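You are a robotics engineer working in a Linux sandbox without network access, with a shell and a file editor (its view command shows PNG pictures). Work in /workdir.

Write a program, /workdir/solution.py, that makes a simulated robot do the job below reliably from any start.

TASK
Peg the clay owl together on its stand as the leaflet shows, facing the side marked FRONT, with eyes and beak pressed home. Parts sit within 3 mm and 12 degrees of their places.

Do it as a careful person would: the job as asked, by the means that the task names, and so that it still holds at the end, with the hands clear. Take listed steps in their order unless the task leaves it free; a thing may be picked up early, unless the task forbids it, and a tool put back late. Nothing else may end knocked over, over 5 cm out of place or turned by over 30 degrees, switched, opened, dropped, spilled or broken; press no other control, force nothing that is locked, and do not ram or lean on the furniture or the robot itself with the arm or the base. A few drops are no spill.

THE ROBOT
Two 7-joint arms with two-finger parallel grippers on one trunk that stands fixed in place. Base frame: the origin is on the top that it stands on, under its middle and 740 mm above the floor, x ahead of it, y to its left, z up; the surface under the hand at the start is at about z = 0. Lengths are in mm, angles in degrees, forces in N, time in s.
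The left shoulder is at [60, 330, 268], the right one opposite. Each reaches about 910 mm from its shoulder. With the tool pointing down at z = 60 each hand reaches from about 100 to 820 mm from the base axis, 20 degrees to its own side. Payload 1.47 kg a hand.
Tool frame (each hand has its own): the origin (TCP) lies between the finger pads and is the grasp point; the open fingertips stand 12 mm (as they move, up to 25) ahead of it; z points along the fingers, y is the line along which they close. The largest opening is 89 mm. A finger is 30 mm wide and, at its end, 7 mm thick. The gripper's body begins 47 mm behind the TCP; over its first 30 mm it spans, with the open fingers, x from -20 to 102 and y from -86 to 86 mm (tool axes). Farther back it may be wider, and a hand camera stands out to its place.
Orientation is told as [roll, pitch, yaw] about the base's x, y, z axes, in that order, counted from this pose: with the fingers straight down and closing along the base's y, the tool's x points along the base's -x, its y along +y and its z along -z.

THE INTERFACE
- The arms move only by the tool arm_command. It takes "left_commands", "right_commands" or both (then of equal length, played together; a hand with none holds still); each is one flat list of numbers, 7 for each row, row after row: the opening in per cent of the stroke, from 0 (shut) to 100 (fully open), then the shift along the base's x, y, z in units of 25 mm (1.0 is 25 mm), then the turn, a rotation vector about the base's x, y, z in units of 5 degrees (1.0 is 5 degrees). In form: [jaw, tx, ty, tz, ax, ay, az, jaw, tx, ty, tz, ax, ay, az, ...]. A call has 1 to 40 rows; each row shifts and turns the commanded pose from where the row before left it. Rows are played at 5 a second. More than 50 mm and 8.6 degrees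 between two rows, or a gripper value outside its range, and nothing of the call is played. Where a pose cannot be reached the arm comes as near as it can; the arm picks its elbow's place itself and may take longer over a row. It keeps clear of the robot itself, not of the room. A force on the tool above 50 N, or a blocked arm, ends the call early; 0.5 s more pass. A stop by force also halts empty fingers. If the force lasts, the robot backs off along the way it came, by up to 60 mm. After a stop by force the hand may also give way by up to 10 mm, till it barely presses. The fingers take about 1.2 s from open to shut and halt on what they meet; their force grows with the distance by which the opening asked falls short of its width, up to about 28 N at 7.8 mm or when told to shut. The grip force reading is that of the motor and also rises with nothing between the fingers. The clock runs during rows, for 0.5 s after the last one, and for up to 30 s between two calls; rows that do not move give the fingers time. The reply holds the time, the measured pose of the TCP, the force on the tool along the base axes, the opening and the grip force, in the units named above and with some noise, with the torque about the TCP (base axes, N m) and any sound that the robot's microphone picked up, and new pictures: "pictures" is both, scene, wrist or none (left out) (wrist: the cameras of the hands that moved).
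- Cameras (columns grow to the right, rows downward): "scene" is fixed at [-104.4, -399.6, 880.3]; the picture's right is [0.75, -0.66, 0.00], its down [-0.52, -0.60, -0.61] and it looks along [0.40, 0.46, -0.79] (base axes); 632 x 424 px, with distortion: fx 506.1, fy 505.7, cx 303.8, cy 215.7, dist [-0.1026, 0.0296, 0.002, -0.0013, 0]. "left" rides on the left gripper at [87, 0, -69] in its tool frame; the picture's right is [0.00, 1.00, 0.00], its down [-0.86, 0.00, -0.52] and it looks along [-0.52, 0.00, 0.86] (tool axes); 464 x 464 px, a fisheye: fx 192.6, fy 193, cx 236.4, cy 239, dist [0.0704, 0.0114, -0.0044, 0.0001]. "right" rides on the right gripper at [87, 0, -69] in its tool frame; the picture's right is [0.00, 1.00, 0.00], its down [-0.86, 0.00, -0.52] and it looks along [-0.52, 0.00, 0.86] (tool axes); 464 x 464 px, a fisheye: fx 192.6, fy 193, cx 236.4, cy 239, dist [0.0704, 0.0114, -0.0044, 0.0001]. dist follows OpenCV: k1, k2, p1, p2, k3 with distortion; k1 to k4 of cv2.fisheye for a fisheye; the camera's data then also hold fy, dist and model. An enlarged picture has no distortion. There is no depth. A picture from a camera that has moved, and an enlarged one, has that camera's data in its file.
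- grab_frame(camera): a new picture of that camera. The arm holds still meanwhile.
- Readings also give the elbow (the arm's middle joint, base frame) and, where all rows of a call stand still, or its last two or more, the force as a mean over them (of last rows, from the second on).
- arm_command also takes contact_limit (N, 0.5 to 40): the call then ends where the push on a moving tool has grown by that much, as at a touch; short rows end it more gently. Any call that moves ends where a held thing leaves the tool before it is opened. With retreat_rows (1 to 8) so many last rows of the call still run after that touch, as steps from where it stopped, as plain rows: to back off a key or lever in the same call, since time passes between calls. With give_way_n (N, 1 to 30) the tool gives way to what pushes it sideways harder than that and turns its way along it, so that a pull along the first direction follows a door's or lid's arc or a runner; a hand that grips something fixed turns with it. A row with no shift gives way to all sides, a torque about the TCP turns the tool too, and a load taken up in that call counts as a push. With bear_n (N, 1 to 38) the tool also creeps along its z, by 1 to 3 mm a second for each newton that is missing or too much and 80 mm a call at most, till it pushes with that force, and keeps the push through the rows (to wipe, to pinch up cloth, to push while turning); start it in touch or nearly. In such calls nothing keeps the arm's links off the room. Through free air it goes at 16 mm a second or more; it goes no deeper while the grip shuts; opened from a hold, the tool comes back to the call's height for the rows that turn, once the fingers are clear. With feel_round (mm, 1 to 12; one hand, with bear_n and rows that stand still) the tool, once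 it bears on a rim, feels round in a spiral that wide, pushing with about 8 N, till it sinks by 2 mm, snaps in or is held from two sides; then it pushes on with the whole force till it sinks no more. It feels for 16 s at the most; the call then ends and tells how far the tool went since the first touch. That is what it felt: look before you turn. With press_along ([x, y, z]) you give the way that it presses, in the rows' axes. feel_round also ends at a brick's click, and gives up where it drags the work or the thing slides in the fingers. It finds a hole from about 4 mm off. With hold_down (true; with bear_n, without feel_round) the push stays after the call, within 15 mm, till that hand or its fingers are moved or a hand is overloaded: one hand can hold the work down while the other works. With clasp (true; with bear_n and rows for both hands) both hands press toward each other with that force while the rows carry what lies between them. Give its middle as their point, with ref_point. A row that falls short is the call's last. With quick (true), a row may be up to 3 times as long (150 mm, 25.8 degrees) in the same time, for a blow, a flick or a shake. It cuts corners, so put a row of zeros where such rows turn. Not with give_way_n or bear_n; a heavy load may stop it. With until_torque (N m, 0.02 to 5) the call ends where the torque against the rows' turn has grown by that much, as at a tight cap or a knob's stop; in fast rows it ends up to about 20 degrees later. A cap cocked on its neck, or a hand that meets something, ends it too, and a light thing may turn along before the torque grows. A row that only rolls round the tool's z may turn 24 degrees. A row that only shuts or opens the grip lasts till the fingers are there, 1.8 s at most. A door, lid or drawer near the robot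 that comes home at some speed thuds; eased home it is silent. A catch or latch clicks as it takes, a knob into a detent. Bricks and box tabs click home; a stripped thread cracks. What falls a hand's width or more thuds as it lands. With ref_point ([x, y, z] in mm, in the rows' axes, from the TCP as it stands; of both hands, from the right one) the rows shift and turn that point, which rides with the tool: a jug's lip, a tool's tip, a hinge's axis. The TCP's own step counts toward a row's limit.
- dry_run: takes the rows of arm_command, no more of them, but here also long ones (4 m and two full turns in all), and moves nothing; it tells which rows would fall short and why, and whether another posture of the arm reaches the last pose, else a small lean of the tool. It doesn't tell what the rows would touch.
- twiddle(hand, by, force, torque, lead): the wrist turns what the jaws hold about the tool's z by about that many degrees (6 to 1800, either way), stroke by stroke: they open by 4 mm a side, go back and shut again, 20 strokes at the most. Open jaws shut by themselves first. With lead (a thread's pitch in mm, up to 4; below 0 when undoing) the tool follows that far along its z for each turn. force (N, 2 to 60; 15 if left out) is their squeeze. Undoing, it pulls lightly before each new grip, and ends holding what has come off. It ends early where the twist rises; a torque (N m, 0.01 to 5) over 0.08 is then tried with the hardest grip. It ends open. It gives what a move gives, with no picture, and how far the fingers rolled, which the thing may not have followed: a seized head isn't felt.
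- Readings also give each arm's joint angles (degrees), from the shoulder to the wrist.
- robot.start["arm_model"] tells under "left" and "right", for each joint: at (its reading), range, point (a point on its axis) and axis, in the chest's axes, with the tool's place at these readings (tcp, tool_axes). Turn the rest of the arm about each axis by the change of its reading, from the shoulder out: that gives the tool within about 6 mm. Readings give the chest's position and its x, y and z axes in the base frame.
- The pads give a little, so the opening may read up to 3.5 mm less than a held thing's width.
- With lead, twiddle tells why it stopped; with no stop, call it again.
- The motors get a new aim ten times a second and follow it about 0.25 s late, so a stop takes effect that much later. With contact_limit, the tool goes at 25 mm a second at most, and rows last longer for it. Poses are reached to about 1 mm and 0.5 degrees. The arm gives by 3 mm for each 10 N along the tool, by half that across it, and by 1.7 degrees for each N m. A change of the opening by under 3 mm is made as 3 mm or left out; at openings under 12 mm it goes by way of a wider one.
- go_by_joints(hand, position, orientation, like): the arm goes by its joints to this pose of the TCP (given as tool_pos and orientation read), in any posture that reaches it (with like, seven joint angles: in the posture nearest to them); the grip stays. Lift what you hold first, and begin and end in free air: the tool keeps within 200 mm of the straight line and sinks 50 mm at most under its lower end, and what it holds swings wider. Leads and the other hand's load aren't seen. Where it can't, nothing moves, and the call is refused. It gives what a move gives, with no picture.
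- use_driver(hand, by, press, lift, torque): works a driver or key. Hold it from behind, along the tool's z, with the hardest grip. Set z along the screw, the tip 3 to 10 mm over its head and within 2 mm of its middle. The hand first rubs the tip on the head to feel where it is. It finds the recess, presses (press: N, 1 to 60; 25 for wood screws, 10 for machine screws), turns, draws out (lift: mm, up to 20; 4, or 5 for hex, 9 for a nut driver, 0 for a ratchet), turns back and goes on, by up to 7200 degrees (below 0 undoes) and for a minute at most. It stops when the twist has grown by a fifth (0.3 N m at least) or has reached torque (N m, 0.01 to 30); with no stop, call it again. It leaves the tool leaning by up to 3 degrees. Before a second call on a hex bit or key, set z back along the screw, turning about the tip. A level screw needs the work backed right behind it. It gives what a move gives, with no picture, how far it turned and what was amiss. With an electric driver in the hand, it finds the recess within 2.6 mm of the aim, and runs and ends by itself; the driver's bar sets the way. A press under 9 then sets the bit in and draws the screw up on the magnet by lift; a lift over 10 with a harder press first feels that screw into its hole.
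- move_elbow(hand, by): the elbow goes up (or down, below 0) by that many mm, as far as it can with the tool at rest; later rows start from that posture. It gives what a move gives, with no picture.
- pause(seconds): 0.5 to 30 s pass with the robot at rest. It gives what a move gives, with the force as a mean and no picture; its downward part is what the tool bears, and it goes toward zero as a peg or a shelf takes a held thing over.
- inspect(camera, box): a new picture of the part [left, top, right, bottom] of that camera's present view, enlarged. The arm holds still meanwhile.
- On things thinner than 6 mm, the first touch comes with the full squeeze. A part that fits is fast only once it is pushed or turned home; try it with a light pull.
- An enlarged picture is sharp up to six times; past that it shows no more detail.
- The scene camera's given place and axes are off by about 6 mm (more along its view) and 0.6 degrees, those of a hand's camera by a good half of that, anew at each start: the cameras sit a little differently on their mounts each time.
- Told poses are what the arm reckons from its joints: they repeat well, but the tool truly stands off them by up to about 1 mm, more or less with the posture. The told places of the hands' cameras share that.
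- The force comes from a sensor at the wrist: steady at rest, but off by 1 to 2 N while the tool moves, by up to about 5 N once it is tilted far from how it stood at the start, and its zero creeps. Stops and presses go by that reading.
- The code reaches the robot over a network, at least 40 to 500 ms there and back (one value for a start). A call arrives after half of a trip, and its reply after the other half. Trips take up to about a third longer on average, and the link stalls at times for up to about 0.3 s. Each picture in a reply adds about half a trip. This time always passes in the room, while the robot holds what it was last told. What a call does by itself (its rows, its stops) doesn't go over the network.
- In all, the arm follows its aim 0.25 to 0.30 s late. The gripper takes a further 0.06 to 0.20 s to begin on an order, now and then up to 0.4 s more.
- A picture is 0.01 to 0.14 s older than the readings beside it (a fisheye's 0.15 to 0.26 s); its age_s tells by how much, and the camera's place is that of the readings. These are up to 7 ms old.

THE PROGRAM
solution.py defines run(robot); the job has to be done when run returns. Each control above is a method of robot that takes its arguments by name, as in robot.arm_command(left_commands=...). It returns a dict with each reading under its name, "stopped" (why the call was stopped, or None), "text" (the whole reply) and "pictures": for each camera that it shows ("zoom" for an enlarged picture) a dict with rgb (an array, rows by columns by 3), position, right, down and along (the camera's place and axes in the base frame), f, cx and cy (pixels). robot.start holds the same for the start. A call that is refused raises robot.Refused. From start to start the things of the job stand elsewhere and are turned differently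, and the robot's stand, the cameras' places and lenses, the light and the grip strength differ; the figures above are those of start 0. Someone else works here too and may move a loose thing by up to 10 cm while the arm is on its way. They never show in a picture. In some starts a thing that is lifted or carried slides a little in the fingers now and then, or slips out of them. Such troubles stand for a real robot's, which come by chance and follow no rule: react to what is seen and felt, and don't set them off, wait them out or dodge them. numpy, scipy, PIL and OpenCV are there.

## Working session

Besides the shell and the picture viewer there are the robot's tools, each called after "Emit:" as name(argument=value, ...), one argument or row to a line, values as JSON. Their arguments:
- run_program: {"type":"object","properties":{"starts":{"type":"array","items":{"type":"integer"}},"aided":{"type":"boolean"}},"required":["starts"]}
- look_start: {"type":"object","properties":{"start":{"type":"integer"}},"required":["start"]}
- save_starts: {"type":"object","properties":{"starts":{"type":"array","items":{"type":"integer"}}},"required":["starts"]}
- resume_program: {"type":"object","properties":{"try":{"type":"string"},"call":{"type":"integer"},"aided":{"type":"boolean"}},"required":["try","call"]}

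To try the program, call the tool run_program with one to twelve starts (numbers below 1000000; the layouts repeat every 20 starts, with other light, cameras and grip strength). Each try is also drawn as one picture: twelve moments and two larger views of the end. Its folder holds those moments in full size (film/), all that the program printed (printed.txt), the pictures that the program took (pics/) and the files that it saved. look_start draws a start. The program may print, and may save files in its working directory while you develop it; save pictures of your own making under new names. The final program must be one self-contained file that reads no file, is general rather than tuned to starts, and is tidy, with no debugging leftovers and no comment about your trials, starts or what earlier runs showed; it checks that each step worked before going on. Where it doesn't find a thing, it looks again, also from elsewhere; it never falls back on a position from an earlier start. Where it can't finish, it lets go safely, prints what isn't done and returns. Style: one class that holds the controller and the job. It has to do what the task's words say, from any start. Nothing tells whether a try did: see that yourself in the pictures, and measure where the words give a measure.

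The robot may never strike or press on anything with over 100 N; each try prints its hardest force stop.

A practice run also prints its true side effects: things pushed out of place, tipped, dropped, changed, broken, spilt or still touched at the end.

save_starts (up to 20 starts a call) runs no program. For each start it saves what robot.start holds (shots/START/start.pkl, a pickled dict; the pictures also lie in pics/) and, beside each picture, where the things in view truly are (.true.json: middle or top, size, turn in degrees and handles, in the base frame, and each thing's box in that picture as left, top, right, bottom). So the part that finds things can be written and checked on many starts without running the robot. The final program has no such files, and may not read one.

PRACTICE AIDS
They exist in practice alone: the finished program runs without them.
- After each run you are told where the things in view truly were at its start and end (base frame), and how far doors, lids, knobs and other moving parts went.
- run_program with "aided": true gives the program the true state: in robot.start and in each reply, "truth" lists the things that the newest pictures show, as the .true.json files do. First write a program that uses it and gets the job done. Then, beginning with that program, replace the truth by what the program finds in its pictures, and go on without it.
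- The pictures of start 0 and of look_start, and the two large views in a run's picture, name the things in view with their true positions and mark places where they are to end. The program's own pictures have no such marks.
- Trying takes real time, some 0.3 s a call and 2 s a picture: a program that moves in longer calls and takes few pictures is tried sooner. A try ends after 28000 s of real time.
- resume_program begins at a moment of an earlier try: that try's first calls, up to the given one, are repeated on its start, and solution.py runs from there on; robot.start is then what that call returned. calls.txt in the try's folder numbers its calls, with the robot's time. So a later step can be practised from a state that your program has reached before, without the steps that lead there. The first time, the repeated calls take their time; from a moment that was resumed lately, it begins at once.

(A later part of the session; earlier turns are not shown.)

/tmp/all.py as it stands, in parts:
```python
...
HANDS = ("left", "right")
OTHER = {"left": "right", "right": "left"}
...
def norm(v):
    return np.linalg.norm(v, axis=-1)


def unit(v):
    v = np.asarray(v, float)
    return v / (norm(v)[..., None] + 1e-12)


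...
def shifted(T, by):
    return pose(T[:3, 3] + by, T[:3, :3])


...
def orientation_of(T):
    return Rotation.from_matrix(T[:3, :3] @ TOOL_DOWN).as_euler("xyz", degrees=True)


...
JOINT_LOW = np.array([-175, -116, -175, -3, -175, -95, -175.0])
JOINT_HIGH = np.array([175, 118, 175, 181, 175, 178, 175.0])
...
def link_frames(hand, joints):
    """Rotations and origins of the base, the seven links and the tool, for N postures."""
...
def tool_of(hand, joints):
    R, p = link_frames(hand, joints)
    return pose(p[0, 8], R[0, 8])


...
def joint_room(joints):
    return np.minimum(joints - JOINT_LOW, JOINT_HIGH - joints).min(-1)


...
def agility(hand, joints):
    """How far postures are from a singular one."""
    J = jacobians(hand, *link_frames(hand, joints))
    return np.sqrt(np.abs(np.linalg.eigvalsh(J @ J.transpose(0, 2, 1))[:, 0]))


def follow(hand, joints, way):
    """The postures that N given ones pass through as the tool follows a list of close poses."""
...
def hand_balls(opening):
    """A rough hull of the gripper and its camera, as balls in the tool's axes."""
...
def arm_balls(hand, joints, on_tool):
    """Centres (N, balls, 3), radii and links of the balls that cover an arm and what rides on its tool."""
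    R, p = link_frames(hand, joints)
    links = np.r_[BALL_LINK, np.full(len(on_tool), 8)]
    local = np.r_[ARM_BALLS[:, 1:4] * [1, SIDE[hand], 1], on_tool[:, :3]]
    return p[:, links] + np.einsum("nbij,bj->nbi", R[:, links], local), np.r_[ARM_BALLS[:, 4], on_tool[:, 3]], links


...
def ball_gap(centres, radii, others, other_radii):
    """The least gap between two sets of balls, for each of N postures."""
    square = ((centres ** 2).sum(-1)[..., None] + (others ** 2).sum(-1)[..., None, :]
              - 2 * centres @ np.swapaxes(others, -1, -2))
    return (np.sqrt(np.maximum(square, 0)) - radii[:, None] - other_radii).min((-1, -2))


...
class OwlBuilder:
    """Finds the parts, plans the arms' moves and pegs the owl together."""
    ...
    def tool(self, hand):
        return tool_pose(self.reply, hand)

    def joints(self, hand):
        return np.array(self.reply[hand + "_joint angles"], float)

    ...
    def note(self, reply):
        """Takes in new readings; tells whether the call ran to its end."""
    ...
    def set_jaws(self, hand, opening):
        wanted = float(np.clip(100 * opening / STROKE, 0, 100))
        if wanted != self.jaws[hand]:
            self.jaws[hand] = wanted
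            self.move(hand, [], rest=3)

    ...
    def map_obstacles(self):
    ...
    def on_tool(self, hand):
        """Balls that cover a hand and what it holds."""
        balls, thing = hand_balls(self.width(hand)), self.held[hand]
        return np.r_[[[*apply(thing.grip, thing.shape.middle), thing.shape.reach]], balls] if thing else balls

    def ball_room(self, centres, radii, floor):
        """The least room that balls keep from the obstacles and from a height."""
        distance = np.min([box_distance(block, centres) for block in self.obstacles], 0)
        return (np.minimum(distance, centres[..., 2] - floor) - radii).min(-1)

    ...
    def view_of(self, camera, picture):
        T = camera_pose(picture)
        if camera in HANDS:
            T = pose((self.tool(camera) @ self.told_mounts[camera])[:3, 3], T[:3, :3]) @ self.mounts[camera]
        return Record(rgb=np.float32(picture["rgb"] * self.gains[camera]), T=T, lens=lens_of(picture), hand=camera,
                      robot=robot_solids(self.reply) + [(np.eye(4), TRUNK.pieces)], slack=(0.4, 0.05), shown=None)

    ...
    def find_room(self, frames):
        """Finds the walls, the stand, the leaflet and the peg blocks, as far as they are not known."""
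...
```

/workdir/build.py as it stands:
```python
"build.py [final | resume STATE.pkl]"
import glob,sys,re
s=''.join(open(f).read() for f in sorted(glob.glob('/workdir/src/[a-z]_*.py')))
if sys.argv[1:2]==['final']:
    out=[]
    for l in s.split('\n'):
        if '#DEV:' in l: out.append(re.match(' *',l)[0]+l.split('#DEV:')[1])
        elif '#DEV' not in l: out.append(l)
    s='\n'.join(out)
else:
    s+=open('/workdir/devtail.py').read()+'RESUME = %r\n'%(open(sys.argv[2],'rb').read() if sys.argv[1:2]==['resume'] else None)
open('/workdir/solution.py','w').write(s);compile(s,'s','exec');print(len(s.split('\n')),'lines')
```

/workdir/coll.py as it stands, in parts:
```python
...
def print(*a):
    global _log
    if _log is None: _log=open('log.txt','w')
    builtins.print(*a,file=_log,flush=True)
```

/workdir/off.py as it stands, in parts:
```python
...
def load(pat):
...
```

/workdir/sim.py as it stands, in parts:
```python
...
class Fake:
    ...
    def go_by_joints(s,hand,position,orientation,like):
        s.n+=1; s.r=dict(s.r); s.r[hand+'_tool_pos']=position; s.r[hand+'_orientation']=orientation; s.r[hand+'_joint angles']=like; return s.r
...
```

```bash
cd /workdir; cat runs/006_start1/log.txt; cat v/sim1.txt; ls runs/006_start1/dbg | head -100 | tr '\n' ' '
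```

```text
  30 c33 fixture stand [360.16  -0.24  -0.18] [0.9, 0.55, 0.57, 0.55]
  30 c33 mounts [(array([-1.32,  0.45, -7.03]), array([0.13, 0.16, 0.34])), (array([-0.5 , -0.22, -4.71]), array([0.06, 0.02, 0.17]))]
  38 c45 forget leaflet
  45 c51 fixture low block [ 330.32 -220.03    0.12] [0.99]
  49 c58 fixture tall block [422.7  199.85  -0.05] [1.0, 0.58]
  50 c58 spots [(array([505., 130.,   4.]), 'brown', 1129, 3), (array([473.,  52.,  10.]), 'orange', 343, 4), (array([246.,  -4.,   9.]), 'orange', 312, 3), (array([ 214., -188.,    2.]), 'brown', 419, 4), (array([102.,  32.,   6.]), 'brown', 963, 2), (array([289., 203.,  20.]), 'grey', 2420, 3), (array([ 310., -249.,   27.]), 'grey', 373, 4), (array([ 353., -292.,   20.]), 'grey', 280, 3), (array([ 359., -246.,   22.]), 'brown', 174, 2), (array([399., 325.,  34.]), 'grey', 2671, 2), (array([ 451., -435.,   17.]), 'grey', 323, 2), (array([439., 121.,   6.]), 'brown', 96, 2), (array([ 288., -225.,   20.]), 'grey', 105, 4), (array([ 379., -234.,   16.]), 'grey', 148, 2), (array([ 373., -192.,   20.]), 'grey', 119, 2), (array([155.,   1.,  10.]), 'brown', 81, 1), (array([ 380., -269.,   19.]), 'grey', 64, 2)]
  55 c65 QERR [-10.53  -0.67  10.66   0.32  -0.78  -0.6    0.6 ] [ 58.   3. -47. 132.  31.  38.  18.]
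  57 c68 examine [505.31 129.61   4.12] brown 1129 2 ('wing', 0.98, array([498.04, 134.6 ,   6.43]), 65, 0.3)
  60 c71 examine [472.67  52.29   9.53] orange 343 2 ('foot', 0.98, array([470.2 ,  53.56,   9.27]), 39, 0.8)
  67 c81 examine [246.03  -4.41   9.03] orange 312 2 ('foot', 1.0, array([244.22,  -1.89,   9.31]), 39, 0.8)
  76 c96 examine [ 213.66 -187.78    2.33] brown 419 2 ('tail', 0.97, array([ 216.02, -180.82,    7.26]), 92, 1.2)
  76 c96 examine [102.14  31.93   5.67] brown 963 2 ('wing', 0.95, array([103.34,  33.18,   5.77]), 65, -0.3)
  81 c101 examine [288.61 203.03  20.31] grey 2420 2 ('head', 1.0, array([287.59, 205.06,  20.48]), 0, 0.4)
  82 c101 examine [ 309.77 -248.83   27.25] grey 373 2 ('eye', 0.93, array([ 308.68, -245.64,   22.8 ]), 0, 11.7)
  87 c106 examine [ 353.4  -292.44   20.  ] grey 280 2 ('eye', 0.13, array([ 350.6 , -288.7 ,   19.59]), 27, 9.3)
  92 c111 examine [ 353.4  -292.44   20.  ] grey 280 3 ('eye', 0.14, array([ 339.33, -279.38,   25.32]), 106, 12.7)
  92 c111 examine [ 358.72 -246.21   22.26] brown 174 2 ('beak', 0.94, array([ 355.36, -243.29,   25.5 ]), 4, 10.1)
  99 c118 examine [399.11 324.8   33.68] grey 2671 2 ('body', 0.99, array([397.83, 325.91,  33.1 ]), 0, 0.3)
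  99 c118 dots [] []
 101 c121 dots [-0.05] []
 104 c125 dots [-0.05] [0.34]
 108 c129 examine [ 450.83 -435.49   16.61] grey 323 2 ('eye', 0.98, array([ 447.05, -431.83,   11.85]), 0, 0.7)
 109 c129 examine [438.8  120.98   6.05] brown 96 2 ('tuft', 0.94, array([436.89, 119.71,   6.59]), 95, 0.5)
 127 c144 examine [155.05   0.7   10.  ] brown 81 2 ('tuft', 0.99, array([150.97,  12.16,   6.6 ]), 95, 0.5)
 127 c144 ==== STEP 0 foot clock 194.9
 133 c144 PLAN foot left direct 6.4 [470.2   53.56   8.74] tilts 39.0 0.0 in tool [-5.    0.   20.99]
 141 c151   refit foot 1 [(1.0, 104)] [-0.28 -0.39  0.49] 0.27465986353154415
 143 c152   down [0.54 0.29 0.16] [3.6, 2.4, 1.1]
 144 c153   width 19.2 20 [3.4, 2.2, 1.1] 28.0
 147 c156   refit foot 1 [(0.72, 98)] [-0.33  0.25  0.23] 1.1960124882307794
 147 c156   carry 3.5
 167 c169   refit foot 3 [(0.87, 155), (0.9, 361)] [ 0.08 -0.14 -0.23] 0.3833444744929649
 167 c169   off [-0.11  0.01  7.78] 0.4389486504763118
 170 c172   refit foot 2 [(0.73, 63), (0.9, 229)] [-0.1  -0.34 -0.21] 0.5238065822507164
 170 c172   off [ 0.57  0.07 -0.29] 0.5648560227056113
 173 c174 STOP stopped in row 7 (left hand): the force on the tool changed by as much as was asked; the commanded pose now lies on the row's line, as far along as the tool got
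 173 c174   push 6 [-0.58 -0.36  3.81] 0.2574528186109679 [-0.6, 0.3, -0.4] 19.2
 175 c176   push 15 [ 0.    0.13 -1.73] 0.41044042699726596 [-3.3, 4.7, 5.6] 19.2
 179 c182   refit foot 2 [(0.97, 146), (0.99, 136)] [ 0.31  0.06 -0.43] 1.4874955310578744
 179 c182   SEATED foot [ 0.19  0.23 -0.11] 1.1733949606456946
 179 c182 ==== STEP 1 foot clock 257.6
 203 c182 PLAN foot right relay 16.0 [244.22  -1.89   8.78] tilts 1.0 1.0 in tool [-0.    0.   16.49]
 221 c191   refit foot 1 [(0.99, 152)] [-0.16  0.53 -0.19] 0.2554011783015569
 222 c192   down [-0.22  1.09  0.21] [0.0, 0.0, -0.1]
 223 c193   width 19.2 20 [-0.1, 0.2, 0.0] 28.0
 226 c196   refit foot 1 [(0.84, 159)] [0.73 0.42 0.03] 1.5747933284883378
 226 c196   carry 0.0
 229 c198 REFUSED right it found no way there; nothing moved [-52.  20. 116. 148. -42.  21. -44.] [-63.   4. 129. 154. -40. -13.  23.]
 231 c200 REFUSED right it found no way there; nothing moved [-69.  -5.  87. 128. -67.  -5. -25.] [-88. -29.  58. 106. -96. -31.  -2.]
 243 c212 forget foot
 248 c219 QERR [-0.18 -1.96 -1.55  1.73  9.32 -1.82 -8.43] [-108.  -56.   77.  113. -115.  -12.  137.]
 249 c220 QERR [  4.69   9.95   1.05  -1.24 -10.41   7.26   6.05] [-89. -54.  69. 122. -42.  52. 136.]
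 254 c227 spots [(array([ 331., -425.,   10.]), 'orange', 329, 1), (array([ 353., -295.,   10.]), 'grey', 287, 1), (array([ 287., -224.,   10.]), 'grey', 192, 1), (array([ 375., -230.,   10.]), 'grey', 135, 1), (array([ 371., -191.,   10.]), 'grey', 99, 1), (array([ 379., -269.,   10.]), 'grey', 87, 1), (array([ 379., -246.,   10.]), 'grey', 68, 1)]
 259 c234 examine [ 330.84 -425.23   10.  ] orange 329 2 ('foot', 1.0, array([ 330.28, -421.04,    9.26]), 39, 0.7)
 261 c234 PLAN foot right direct 11.8 [ 330.28 -421.04    8.74] tilts 69.0 30.0 in tool [-10.5  -0.   20. ]
 266 c237 REFUSED right it found no way there; nothing moved [-49. -58.  27. 148.  67.  52.  59.] [  2. -90. -28. 165. 122.  35.  81.]
 268 c239 QERR [-15.43  10.04   8.33   2.5   -2.2   14.59  13.52] [  4. -81. -41. 165. 125.  30. 106.]
 268 c240 QERR [-15.75  11.7   14.18   4.3  -12.29  12.1   29.26] [  5. -84. -49. 165. 149.  18.  87.]
 269 c241 QERR [-16.92  13.97  14.47   4.17 -10.52  12.89  29.74] [  6. -88. -52. 165. 150.  21.  86.]
 273 c246   refit foot 1 [(1.0, 125)] [-1.93 -0.    0.15] 0.15863015862819077
 275 c247   down [-0.17 -0.22 -0.05] [-0.1, 0.5, 0.1]
 276 c248   width 18.0 18 [-0.3, 0.5, 0.0] 27.8
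 279 c251   refit foot 1 [(0.93, 95)] [ 0.41 -0.16 -0.04] 1.4199984146994682
 279 c251   carry 5.1
 293 c254 REFUSED right it found no way there; nothing moved [  8. -67. -71. 166. 116. -11.  62.] [ 20. -25. -22. 165.  57.  23.  82.]
 316 c271   refit foot 3 [(0.84, 246), (0.94, 315)] [ 0.59 -0.12  0.09] 2.211908381941192
 316 c271   off [ 0.79 -0.18  7.57] 2.220565938941907
 319 c274   refit foot 2 [(0.83, 169), (0.89, 172)] [-0.15 -0.11 -0.13] 0.35953785832189233
 319 c274   off [-0.2   0.5   0.51] 0.4565355069884911
 321 c276   push 6 [ 0.24  0.19 -0.79] 0.3443439298612338 [-0.3, 0.9, -0.1] 18.0
 325 c281   refit foot 1 [(0.83, 66), (0.79, 121)] [ 0.8   0.75 -2.49] 1.4384389613715631
 325 c281   SEATED foot [0.86 0.95 0.58] 1.1217019097965992
 325 c281 ==== STEP 2 tail clock 440.6
 326 c281 PLAN tail right direct 16.5 [ 216.02 -180.82    6.42] tilts 22.0 70.0 in tool [ 8.5   0.   21.52]
 333 c288   refit tail 1 [(1.0, 164)] [ 0.76 -0.1   0.16] 0.27211837471163663
 335 c289   down [-0.09  0.86 32.03] [0.2, 0.3, 0.0]
 336 c291 forget tail
 348 c306 spots [(array([ 216., -185.,   10.]), 'brown', 452, 2), (array([ 355., -289.,   23.]), 'grey', 308, 2), (array([ 293., -222.,   10.]), 'grey', 134, 1), (array([ 380., -265.,    8.]), 'grey', 62, 2), (array([ 350., -316.,   10.]), 'grey', 77, 1), (array([ 384., -227.,   10.]), 'grey', 62, 1), (array([ 379., -187.,   10.]), 'grey', 55, 1), (array([ -43., -356.,   10.]), 'grey', 51, 1), (array([ 384., -243.,   10.]), 'grey', 49, 1), (array([ 284., -246.,   10.]), 'grey', 46, 1)]
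 351 c312 REFUSED right it found no way there; nothing moved [  82.  -39.  -20.  158.  152.  -47. -125.] [ 132.  -13.   -8.  158.  156.  -69. -126.]
 352 c314 REFUSED right it found no way there; nothing moved [ 106.  -26.  -13.  158.  154.  -58. -126.] [ 132.  -13.   -8.  158.  156.  -69. -126.]
 352 c315 REFUSED right it found no way there; nothing moved [ 106.  -26.  -13.  158.  154.  -58. -126.] [ 132.  -13.   -8.  158.  156.  -69. -126.]
 358 c321 examine [ 215.63 -185.27   10.44] brown 452 2 ('tail', 0.97, array([ 215.25, -179.94,    6.67]), 92, 0.5)
 359 c321 PLAN tail right direct 17.7 [ 215.25 -179.94    6.31] tilts 22.0 70.0 in tool [ 8.5   0.   21.52]
 364 c326   refit tail 1 [(0.99, 163)] [-0.19 -0.04  0.33] 0.3662445137124217
 365 c327   down [ 0.81  0.01 31.41] [-0.1, 0.1, 0.0]
 367 c329 forget tail
 375 c342 spots [(array([ 214., -186.,    9.]), 'brown', 355, 3), (array([ 352., -288.,   27.]), 'grey', 200, 4), (array([ 289., -222.,   26.]), 'grey', 65, 3), (array([ -40., -358.,   10.]), 'grey', 139, 1), (array([ 377., -265.,    3.]), 'grey', 58, 2), (array([ 383., -227.,   10.]), 'grey', 81, 1), (array([ 379., -187.,   10.]), 'grey', 59, 1), (array([ 385., -267.,   10.]), 'grey', 49, 1)]
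 383 c352 examine [ 214.46 -186.06    9.29] brown 355 2 ('tail', 0.98, array([ 215.38, -179.64,    6.83]), 93, 0.7)
 383 c352 PLAN tail right direct 17.4 [ 215.38 -179.64    6.34] tilts 23.0 70.0 in tool [ 8.5   0.   21.52]
 389 c357   refit tail 1 [(1.0, 165)] [-0.18 -0.1   0.29] 0.3499103932969477
 390 c358   down [ 0.62  0.28 30.63] [-0.2, 0.4, 0.4]
 391 c360 forget tail
 391 c360 END {'go_by_joints': [137, 151.4], 'pause': [55, 30.3], 'inspect': [84, 37.8], 'grab_frame': [22, 10.8], 'arm_command': [55, 77.1]} clock 557.6
1 foot:l 6 39/0 short2 m5 (4+0s) | foot:l RELAY 15 1/1 m5 (13+0s) | tail:r 17 22/70 short2 m8 (1+1s) | body:l 1 30/30 m6 (1+1s) | wing:l 1 5/70 m4 (5+0s) | wing:r 7 5/60 short4 m10 (4+2s) | head:l 0 0/0 m4 (0+0s) | eye:r 7 20/72 short4 m11 (38+3s) | eye:r 13 30/75 m8 (29+2s) | beak:l 18 30/60 short4 m7 (29+1s) | tuft:NONE@[437. 120.   6.](22s) | tuft:NONE@[150.  13.   6.](12s)
2 foot:r 6 39/0 short2 m9 (13+1s) | foot:l RELAY 14 1/1 m7 (13+0s) | tail:NONE@[ 428. -255.    6.](1s) | body:l 1 30/30 m6 (1+0s) | wing:l 1 5/70 m5 (5+0s) | wing:r 3 7/40 m6 (3+0s) | head:l 0 0/0 m6 (0+0s) | eye:r 6 37/90 short2 m10 (32+1s) | eye:r 13 40/71 m5 (25+0s) | beak:l 18 30/60 short4 m7 (25+1s) | tuft:NONE@[320. 119.   6.](19s) | tuft:r 24 5/90 short4 m10 (4+2s)
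001_c33_stand.jpg 001_c33_stand.pkl 002_c51_lowblock.jpg 002_c51_lowblock.pkl 003_c58_tallblock.jpg 003_c58_tallblock.pkl 004_c68_examine.jpg 004_c68_examine.pkl 005_c71_examine.jpg 005_c71_examine.pkl 006_c81_examine.jpg 006_c81_examine.pkl 007_c96_examine.jpg 007_c96_examine.pkl 008_c96_examine.jpg 008_c96_examine.pkl 009_c101_examine.jpg 009_c101_examine.pkl 010_c101_examine.jpg 010_c101_examine.pkl 011_c106_examine.jpg 011_c106_examine.pkl 012_c111_examine.jpg 012_c111_examine.pkl 013_c111_examine.jpg 013_c111_examine.pkl 014_c118_examine.jpg 014_c118_examine.pkl 015_c129_examine.jpg 015_c129_examine.pkl 016_c129_examine.jpg 016_c129_examine.pkl 017_c144_examine.jpg 017_c144_examine.pkl 018_c151_foot.jpg 018_c151_foot.pkl 019_c156_foot.jpg 019_c156_foot.pkl 020_c169_foot.jpg 020_c169_foot.pkl 021_c172_foot.jpg 021_c172_foot.pkl 022_c175_push.jpg 022_c175_push.pkl 023_c177_push.jpg 023_c177_push.pkl 024_c182_foot.jpg 024_c182_foot.pkl 025_c191_foot.jpg 025_c191_foot.pkl 026_c196_foot.jpg 026_c196_foot.pkl 027_c234_examine.jpg 027_c234_examine.pkl 028_c246_foot.jpg 028_c246_foot.pkl 029_c251_foot.jpg 029_c251_foot.pkl 030_c271_foot.jpg 030_c271_foot.pkl 031_c274_foot.jpg 031_c274_foot.pkl 032_c277_push.jpg 032_c277_push.pkl 033_c281_foot.jpg 033_c281_foot.pkl 034_c288_tail.jpg 034_c288_tail.pkl 035_c321_examine.jpg 035_c321_examine.pkl 036_c326_tail.jpg 036_c326_tail.pkl 037_c352_examine.jpg 037_c352_examine.pkl 038_c357_tail.jpg 038_c357_tail.pkl 
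```

View /workdir/runs/006_start1/film.png

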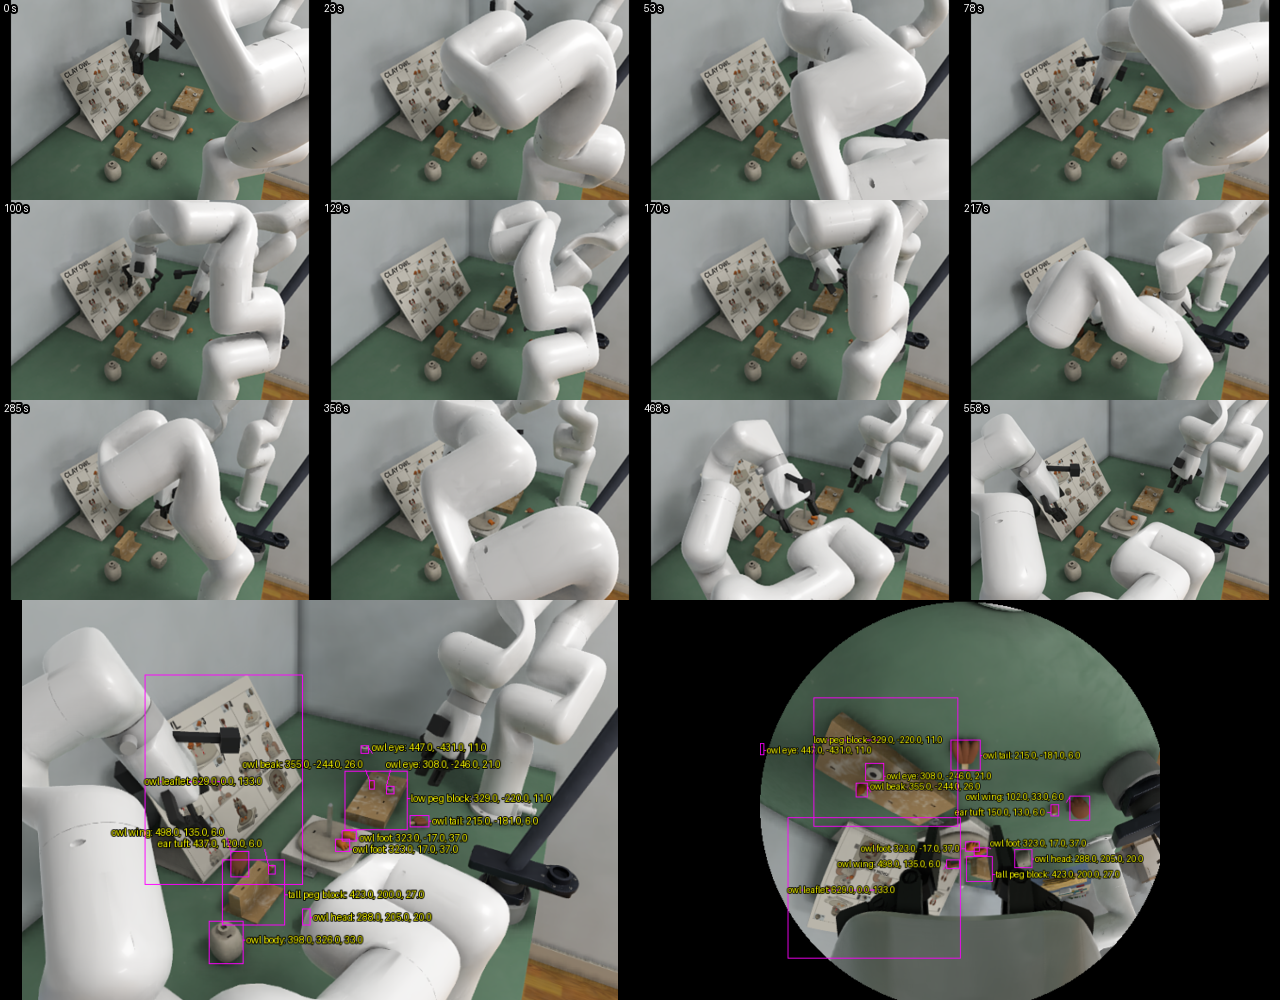

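```bash
cd /workdir && sed -n '283,292p;148,157p;170,180p' runs/006_start1/calls.txt | cut -c1-400; ls runs/006_start1; cd runs/006_start1/dbg; python3 ../../../mont.py /workdir/v/m.jpg 1 1 020*.jpg 030*.jpg; cat ../../../mont.py
```

```text
148 209.8 s go_by_joints
149 210.0 s grab_frame
150 213.7 s arm_command
151 213.9 s inspect
152 217.2 s arm_command
153 219.1 s arm_command
154 220.7 s arm_command
155 222.2 s arm_command
156 222.4 s inspect
157 225.0 s go_by_joints
170 245.9 s arm_command
171 246.2 s inspect
172 246.5 s inspect
173 248.1 s arm_command
174 250.2 s arm_command
175 250.4 s inspect
176 252.0 s arm_command
177 252.2 s inspect
178 254.7 s arm_command
179 256.2 s arm_command
180 257.6 s arm_command
283 455.2 s arm_command
284 455.4 s inspect
285 458.7 s arm_command
286 459.7 s arm_command
287 461.5 s arm_command
288 463.6 s go_by_joints
289 466.4 s go_by_joints
290 468.4 s go_by_joints
291 469.6 s pause
292 469.8 s grab_frame
calls.txt
dbg
film
film.png
go.pkl
log.txt
pics
printed.txt
solution.py
state0.pkl
state1.pkl
state2.pkl
state_end.pkl
import sys
from PIL import Image
def mont(files,out,cols=3,scale=1):
    ims=[Image.open(f).convert('RGB') if isinstance(f,str) else Image.fromarray(f) for f in files]
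    w=max(i.width for i in ims);h=max(i.height for i in ims)
    rows=(len(ims)+cols-1)//cols
    W=Image.new('RGB',(w*cols,h*rows))
    for k,i in enumerate(ims): W.paste(i,((k%cols)*w,(k//cols)*h))
    if scale!=1: W=W.resize((int(W.width*scale),int(W.height*scale)),Image.LANCZOS)
    W.save(out)
if __name__=='__main__':
    mont(sys.argv[4:],sys.argv[1],int(sys.argv[2]),float(sys.argv[3]))
```

View /workdir/v/m.jpg

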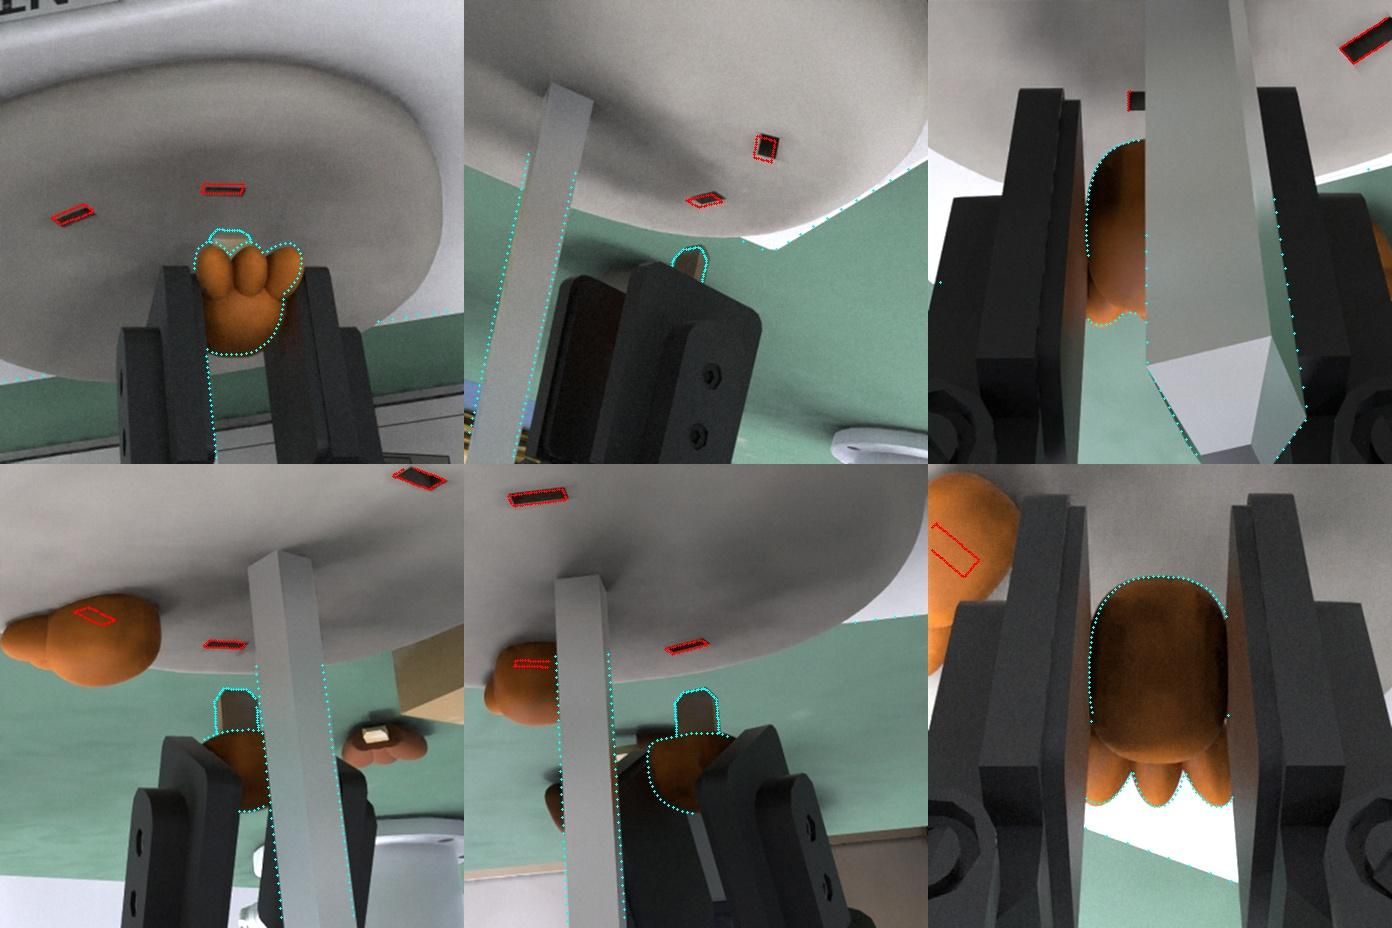

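```bash
cd /workdir && cat > solution.py <<'E'
import time
def run(robot):
    print(robot.start['text'][:900])
    rows=[50,0,0,-3/25,0,0,0]*11
    t=time.time();r=robot.dry_run(right_commands=rows);print(time.time()-t,r.keys(),r['text'])
    r=robot.arm_command(right_commands=rows[:49],contact_limit=5);print(r['stopped'],r['text'])
    for d in ([1,0,0],[-1,0,0],[0,1,0],[0,-1,0],[0,0,1]):
        t=time.time();r=robot.dry_run(right_commands=[50,*[x*.4 for x in d],0,0,0]*10);print(d,time.time()-t,r['text'])
E
```

```text
(no output)
```

Emit:
resume_program(
  try="006_start1",
  call=284,
  aided=true,
)

```text
start 1: the program ran to its end; ended at 459 s after 7 calls; force stops 0; side effects: none; picture: runs/007_start1/film.png
truly, at the start (base frame, mm): owl body middle [398.0, 326.0, 33.0], turned -21.0 degrees; owl head middle [288.0, 205.0, 20.0], turned -102.0 degrees; ear tuft middle [437.0, 120.0, 6.0], turned 174.0 degrees; owl foot middle [470.0, 54.0, 8.0], turned -116.0 degrees; owl wing middle [498.0, 135.0, 6.0], turned 109.0 degrees; ear tuft middle [150.0, 13.0, 6.0], turned -8.0 degrees; owl foot middle [244.0, -2.0, 8.0], turned 114.0 degrees; owl wing middle [102.0, 33.0, 6.0], turned -80.0 degrees; owl tail middle [215.0, -181.0, 6.0], turned -37.0 degrees; owl eye middle [308.0, -246.0, 21.0], turned -88.0 degrees; owl eye middle [447.0, -431.0, 11.0], turned -73.0 degrees; owl beak middle [355.0, -244.0, 26.0], turned -88.0 degrees; tall peg block middle [423.0, 200.0, 27.0], turned -90.0 degrees; low peg block middle [329.0, -220.0, 11.0], turned -88.0 degrees; owl leaflet middle [629.0, 0.0, 133.0], turned -90.0 degrees
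truly, at the end (base frame, mm): owl body middle [398.0, 326.0, 33.0], turned -21.0 degrees; owl head middle [288.0, 205.0, 20.0], turned -102.0 degrees; ear tuft middle [437.0, 120.0, 6.0], turned 174.0 degrees; owl foot middle [323.0, 17.0, 37.0], turned -110.0 degrees; owl wing middle [498.0, 135.0, 6.0], turned 109.0 degrees; ear tuft middle [150.0, 13.0, 6.0], turned -8.0 degrees; owl foot middle [323.0, -17.0, 37.0], turned -69.0 degrees; owl wing middle [102.0, 33.0, 6.0], turned -80.0 degrees; owl tail middle [215.0, -181.0, 6.0], turned -37.0 degrees; owl eye middle [308.0, -246.0, 21.0], turned -88.0 degrees; owl eye middle [447.0, -431.0, 11.0], turned -73.0 degrees; owl beak middle [355.0, -244.0, 26.0], turned -88.0 degrees; low peg block middle [329.0, -220.0, 11.0], turned -88.0 degrees; owl leaflet middle [629.0, 0.0, 133.0], turned -90.0 degrees; tall peg block middle [423.0, 200.0, 27.0], turned -90.0 degrees
4.83 times; it has an f, cx and cy of its own
0.2228083610534668 dict_keys(['stopped', 'text', 'right hand would fall short', 'truth', 'pictures']) right hand would fall short: row 2, 3, 4, 5, 6, 7, 8, 9, 10, 11 (row 2: the arm would meet the robot's body; short by 3.0 mm and 0.0 degrees; no clear posture reaches the last pose from here; it does with the tool turned by [-12.0, 9.0, 0.0] degrees about the base axes)
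None clock: 457.9
left_tool_pos: [429.9, -21.3, 122.2]
left_orientation: [5.6, -38.8, 170.7]
left_force: [-3.4, -0.1, -0.9]
left_wrist_torque: [0.02, -0.3, -0.02]
left_width: 88.7
left_grasp_force: 0.0
left_joint angles: [-7.8, 66.8, 71.7, 77.2, -28.5, 97.8, 54.5]
left_elbow: [340.1, 318.0, 368.1]
right_tool_pos: [207.8, -190.7, 59.7]
right_orientation: [0.1, -22.3, 52.4]
right_force: [0.0, 0.4, 0.4]
right_wrist_torque: [-0.08, 0.02, -0.02]
right_width: 45.0
right_grasp_force: 0.0
right_joint angles: [62.6, -27.2, -13.3, 171.9, 158.3, -13.2, 17.4]
right_elbow: [29.9, -413.9, 552.0]
right hand out of reach, approached as far as the arm can: row 2 (row 2: the arm would meet the robot's body; short by 3.0 mm and 0.0 degrees)
right joints allow a turn about the tool's z of: [180.0, 0.0]
chest position: [0.1, 0.1, 268.1]
chest axes: [[1.0, 0.0, 0.0], [0.0, 1.0, 0.0], [0.0, 0.0, 1.0]]
[1, 0, 0] 0.13244986534118652 every row is in reach
[-1, 0, 0] 0.16590166091918945 right hand would fall short: row 1, 2, 3, 4, 5, 6, 7, 8, 9, 10 (row 1: the arm would meet the robot's body; short by 10.0 mm and 0.0 degrees; no clear posture reaches the last pose from here; it does with the tool turned by [-29.0, -3.0, -8.0] degrees about the base axes)
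[0, 1, 0] 0.11707830429077148 every row is in reach
[0, -1, 0] 0.1553347110748291 right hand would fall short: row 1, 2, 3, 4, 5, 6, 7, 8, 9, 10 (row 1: the arm would meet the robot's body; short by 10.0 mm and 0.0 degrees; no clear posture reaches the last pose from here; it does with the tool turned by [-12.0, 9.0, 0.0] degrees about the base axes)
[0, 0, 1] 0.12233519554138184 every row is in reach
```

```bash
cd /workdir && cat > t13.py <<'E'
from sim import *
def pairs(hand,Q):
    c,r,l=arm_balls(hand,Q,hand_balls(45)); l=l.copy(); l[-3:]=9
    out={}
    for a in range(10):
        for b in range(a+2,10):
            if (l==a).any() and (l==b).any(): out[a,b]=ball_gap(c[:,l==a],r[l==a],c[:,l==b],r[l==b]).min()
    return out
if __name__=='__main__':
  go=pickle.load(open('runs/006_start1/go.pkl','rb'))
  acc={}
  for h,a,like,q in go:
    for k,v in pairs(h,np.linspace(a,q,20)).items(): acc[k]=min(acc.get(k,999),v)
  print({k:round(v) for k,v in acc.items() if v<90})
  def show(Q): print({k:round(v) for k,v in pairs('right',Q).items() if v<max(acc[k]+3,0) or (v<50 and k[1]-k[0]>2)})
  show(np.array([[62.6, -27.2, -13.3, 171.9, 158.3, -13.2, 17.4]]))
  import re
  for l in open('runs/006_start1/log.txt'):
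    if 'REFUSED' in l:
        a,b=[np.array(x.split(),float) for x in re.findall(r'\[(.*?)\]',l)]
        Q=np.linspace(a,b,20);P=link_frames('right',Q)[1][:,8]
        print(l[:12],a,b,P[0].round(),P[-1].round(),P[:,2].min().round());show(Q)
  e=np.array([np.abs(np.array(q)-like).max() for h,a,like,q in go]);print(np.percentile(e,[50,75,90,95,100]))
  for h,a,like,q in go:
    if np.abs(np.array(q)-like).max()>7: print(h,np.round(like),np.round(np.array(q)-like),agility(h,like),{k:round(v) for k,v in pairs(h,np.array([like])).items() if v<50 and k[1]-k[0]>2})
E
python3 t13.py; cat v/sim1.txt
```

```text
{(0, 2): 35, (0, 6): 29, (0, 8): 61, (0, 9): 12, (1, 5): 30, (1, 6): 23, (1, 8): 31, (1, 9): 14, (2, 4): 48, (2, 5): 18, (2, 6): 67, (2, 8): 33, (2, 9): 55, (4, 6): 37, (5, 8): 67, (5, 9): 83, (6, 8): -43, (6, 9): 10}
{(0, 2): 35, (0, 9): 18, (1, 3): 120, (1, 4): 123, (1, 6): 20, (3, 5): 101, (6, 8): -43, (6, 9): 10}
 229 c198 RE [-52.  20. 116. 148. -42.  21. -44.] [-63.   4. 129. 154. -40. -13.  23.] [225.  88. 157.] [167. 131. 155.] 155.0
{(0, 2): 35, (1, 3): 119, (6, 8): -43, (6, 9): 10}
 231 c200 RE [-69.  -5.  87. 128. -67.  -5. -25.] [-88. -29.  58. 106. -96. -31.  -2.] [585. -63. 289.] [ 639. -329.  514.] 289.0
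{(0, 2): 35, (1, 3): 119, (6, 8): -43, (6, 9): 10}
 266 c237 RE [-49. -58.  27. 148.  67.  52.  59.] [  2. -90. -28. 165. 122.  35.  81.] [ 460. -354.  402.] [ 307. -412.  582.] 402.0
{(0, 2): 36, (0, 3): 145, (1, 3): 122, (5, 8): 69, (6, 8): -43, (6, 9): 10}
 293 c254 RE [  8. -67. -71. 166. 116. -11.  62.] [ 20. -25. -22. 165.  57.  23.  82.] [ 312. -535.  137.] [ 414. -286.  132.] 132.0
{(0, 2): 35, (0, 5): 117, (1, 3): 120, (1, 5): 39, (5, 8): 70, (6, 8): -43, (6, 9): 10}
 351 c312 RE [  82.  -39.  -20.  158.  152.  -47. -125.] [ 132.  -13.   -8.  158.  156.  -69. -126.] [ 219. -192.  169.] [ 109. -221.  176.] 159.0
{(0, 2): 35, (0, 8): 45, (1, 3): 119, (1, 8): 39, (6, 8): -43, (6, 9): 10}
 352 c314 RE [ 106.  -26.  -13.  158.  154.  -58. -126.] [ 132.  -13.   -8.  158.  156.  -69. -126.] [ 150. -200.  160.] [ 109. -221.  176.] 160.0
{(0, 2): 35, (0, 8): 45, (1, 3): 119, (1, 8): 39, (6, 8): -43, (6, 9): 10}
 352 c315 RE [ 106.  -26.  -13.  158.  154.  -58. -126.] [ 132.  -13.   -8.  158.  156.  -69. -126.] [ 150. -200.  160.] [ 109. -221.  176.] 160.0
{(0, 2): 35, (0, 8): 45, (1, 3): 119, (1, 8): 39, (6, 8): -43, (6, 9): 10}
[ 1.46  2.65  4.23  5.45 29.74]
left [ 58.   3. -47. 132.  31.  38.  18.] [-11.  -1.  11.   0.  -1.  -1.   1.] [0.26] {(6, 9): 10}
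right [-108.  -56.   77.  113. -115.  -12.  137.] [-0. -2. -2.  2.  9. -2. -8.] [0.14] {(6, 9): 10}
right [-89. -54.  69. 122. -42.  52. 136.] [  5.  10.   1.  -1. -10.   7.   6.] [0.39] {(6, 9): 10}
right [  4. -81. -41. 165. 125.  30. 106.] [-15.  10.   8.   2.  -2.  15.  14.] [0.26] {(6, 9): 10}
right [  5. -84. -49. 165. 149.  18.  87.] [-16.  12.  14.   4. -12.  12.  29.] [0.28] {(6, 9): 10}
right [  6. -88. -52. 165. 150.  21.  86.] [-17.  14.  14.   4. -11.  13.  30.] [0.28] {(6, 9): 10}
1 foot:l 6 39/0 short2 m5 (4+0s) | foot:l RELAY 15 1/1 m5 (13+0s) | tail:r 17 22/70 short2 m8 (1+1s) | body:l 1 30/30 m6 (1+1s) | wing:l 1 5/70 m4 (5+0s) | wing:r 7 5/60 short4 m10 (4+2s) | head:l 0 0/0 m4 (0+0s) | eye:r 7 20/72 short4 m11 (38+3s) | eye:r 13 30/75 m8 (29+2s) | beak:l 18 30/60 short4 m7 (29+1s) | tuft:NONE@[437. 120.   6.](22s) | tuft:NONE@[150.  13.   6.](12s)
2 foot:r 6 39/0 short2 m9 (13+1s) | foot:l RELAY 14 1/1 m7 (13+0s) | tail:NONE@[ 428. -255.    6.](1s) | body:l 1 30/30 m6 (1+0s) | wing:l 1 5/70 m5 (5+0s) | wing:r 3 7/40 m6 (3+0s) | head:l 0 0/0 m6 (0+0s) | eye:r 6 37/90 short2 m10 (32+1s) | eye:r 13 40/71 m5 (25+0s) | beak:l 18 30/60 short4 m7 (25+1s) | tuft:NONE@[320. 119.   6.](19s) | tuft:r 24 5/90 short4 m10 (4+2s)
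3 foot:l 6 39/0 short2 m6 (8+0s) | foot:l RELAY 17 31/31 m6 (22+0s) | tail:r 16 32/60 short2 m7 (1+1s) | body:l 1 30/30 m7 (1+1s) | wing:l 2 5/70 m5 (5+0s) | wing:NONE@[220.  25.   6.](4s) | head:l 1 0/0 m3 (0+0s) | eye:r 7 30/75 short4 m12 (34+6s) | eye:r 13 40/80 m11 (23+6s) | beak:l 19 40/50 short4 m11 (52+2s) | tuft:NONE@[ 167. -116.    6.](20s) | tuft:NONE@[194. -60.   6.](11s)
4 foot:r 6 39/0 short2 m4 (2+0s) | foot:l 11 59/20 short4 m9 (2+0s) | tail:r 9 42/50 m9 (1+1s) | body:l 1 30/30 m9 (1+1s) | wing:l 1 5/70 m5 (2+0s) | wing:l 1 4/70 m4 (1+0s) | head:r 1 10/10 m13 (1+4s) | eye:l 7 20/70 short4 m8 (48+1s) | eye:l 13 40/89 m8 (20+2s) | beak:l 18 30/60 short4 m5 (25+1s) | tuft:l 17 5/90 short4 m4 (2+0s) | tuft:NONE@[411. -68.   6.](10s)
```

```bash
cd /workdir && pkill -f sim.py; python3 build.py && cat >> solution.py <<'E'
def run(robot):
    b=OwlBuilder(robot); b.find_room([b.view_of(c,p) for c,p in robot.start['pictures'].items()]); b.map_obstacles()
    rng=np.random.default_rng(5); data=[]; data2=[]; t0=time.time()
    def env(hand,Q):
        c,r,l=arm_balls(hand,Q,b.on_tool(hand)); k=l>=2
        return b.ball_room(c[:,k],r[k]+25,75)
    def selfgap(hand,Q):
        c,r,l=arm_balls(hand,Q,b.on_tool(hand)); a,k=l>=6,l<=3
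        o,ro,_=arm_balls(OTHER[hand],b.joints(OTHER[hand]),b.on_tool(OTHER[hand]))
        return np.minimum(ball_gap(c[:,a],r[a],c[:,k],r[k]),ball_gap(c,r,o[0],ro))
    b.set_jaws('left',40);b.set_jaws('right',40)
    while time.time()-t0<1100:
        hand=HANDS[rng.integers(2)]; now=b.joints(hand)
        for _ in range(300):
            q=np.clip(now+rng.uniform(-55,55,7)*rng.uniform(.4,1)+[0,0,0,6,0,0,0]-now*[.1,.1,.1,0,.1,0,.1],JOINT_LOW+10,JOINT_HIGH-8)
            Q=np.linspace(now,q,20)[3:]
            if env(hand,Q).min()>0 and selfgap(hand,Q).min()>5 and tool_of(hand,q)[2,3]<650: break
        else: continue
        T=tool_of(hand,q); oq=b.joints(OTHER[hand]); c0=b.reply['clock']
        try:
            r=robot.go_by_joints(hand=hand,position=T[:3,3].tolist(),orientation=orientation_of(T).tolist(),like=q.tolist()); b.note(r)
            data.append((hand,now,q,oq,b.joints(hand),r['stopped'],r['clock']-c0))
        except robot.Refused as e:
            data.append((hand,now,q,oq,None,str(e),0)); continue
        T=b.tool(hand); now=b.joints(hand)
        if selfgap(hand,now)[0]<120:
            c,r,l=arm_balls(hand,now,b.on_tool(hand)); o,ro,_=arm_balls(OTHER[hand],oq,b.on_tool(OTHER[hand]))
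            A=c[0,l>=6];B=np.r_[c[0,l<=3],o[0]];D=norm(A[:,None]-B);i,j=np.unravel_index(D.argmin(),D.shape);d=unit(B[j]-A[i])
            way=[shifted(T,d*10*k) for k in range(1,16)];Q=follow(hand,now,way)[:,0]
            ok=(env(hand,Q)>0)&(selfgap(hand,Q)>0)&(joint_room(Q)>2)&(agility(hand,Q)>.05); n=int(np.cumprod(ok).sum())
            if n>1:
                r=robot.arm_command(**{hand+'_commands':[b.jaws[hand],*d*.4,0,0,0]*n}); b.note(r)
                data2.append((hand,now,oq,b.joints(hand),Q[:n],[x for x in r['text'].split('\n') if 'reach' in x],r['stopped'],[k for k in r if 'reach' in k]))
    pickle.dump((data,data2,b.edges,b.obstacles),open('exp.pkl','wb'));print(len(data),len(data2))
E
```

```text
1958 lines
```

Emit:
run_program(
  starts=[1],
  aided=true,
)

```text
start 1: the program ran to its end; ended at 2422 s after 1353 calls; force stops 0; side effects: pressed on wallx+ with the arm or base; picture: runs/008_start1/film.png
truly, at the start (base frame, mm): owl body middle [398.0, 326.0, 33.0], turned -21.0 degrees; owl head middle [288.0, 205.0, 20.0], turned -102.0 degrees; ear tuft middle [437.0, 120.0, 6.0], turned 174.0 degrees; owl foot middle [470.0, 54.0, 8.0], turned -116.0 degrees; owl wing middle [498.0, 135.0, 6.0], turned 109.0 degrees; ear tuft middle [150.0, 13.0, 6.0], turned -8.0 degrees; owl foot middle [244.0, -2.0, 8.0], turned 114.0 degrees; owl wing middle [102.0, 33.0, 6.0], turned -80.0 degrees; owl tail middle [215.0, -181.0, 6.0], turned -37.0 degrees; owl eye middle [308.0, -246.0, 21.0], turned -88.0 degrees; owl eye middle [447.0, -431.0, 11.0], turned -73.0 degrees; owl beak middle [355.0, -244.0, 26.0], turned -88.0 degrees; tall peg block middle [423.0, 200.0, 27.0], turned -90.0 degrees; low peg block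 middle [329.0, -220.0, 11.0], turned -88.0 degrees; owl leaflet middle [629.0, 0.0, 133.0], turned -90.0 degrees
truly, at the end (base frame, mm): owl body middle [398.0, 326.0, 33.0], turned -21.0 degrees; owl head middle [288.0, 205.0, 20.0], turned -102.0 degrees; ear tuft middle [437.0, 120.0, 6.0], turned 174.0 degrees; owl foot middle [470.0, 54.0, 8.0], turned -116.0 degrees; owl wing middle [498.0, 135.0, 6.0], turned 109.0 degrees; ear tuft middle [150.0, 13.0, 6.0], turned -8.0 degrees; owl foot middle [244.0, -2.0, 8.0], turned 114.0 degrees; owl wing middle [102.0, 33.0, 6.0], turned -80.0 degrees; owl tail middle [215.0, -181.0, 6.0], turned -37.0 degrees; owl eye middle [308.0, -246.0, 21.0], turned -88.0 degrees; owl eye middle [447.0, -431.0, 11.0], turned -73.0 degrees; owl beak middle [355.0, -244.0, 26.0], turned -88.0 degrees; low peg block middle [329.0, -220.0, 11.0], turned -88.0 degrees
935 416
```

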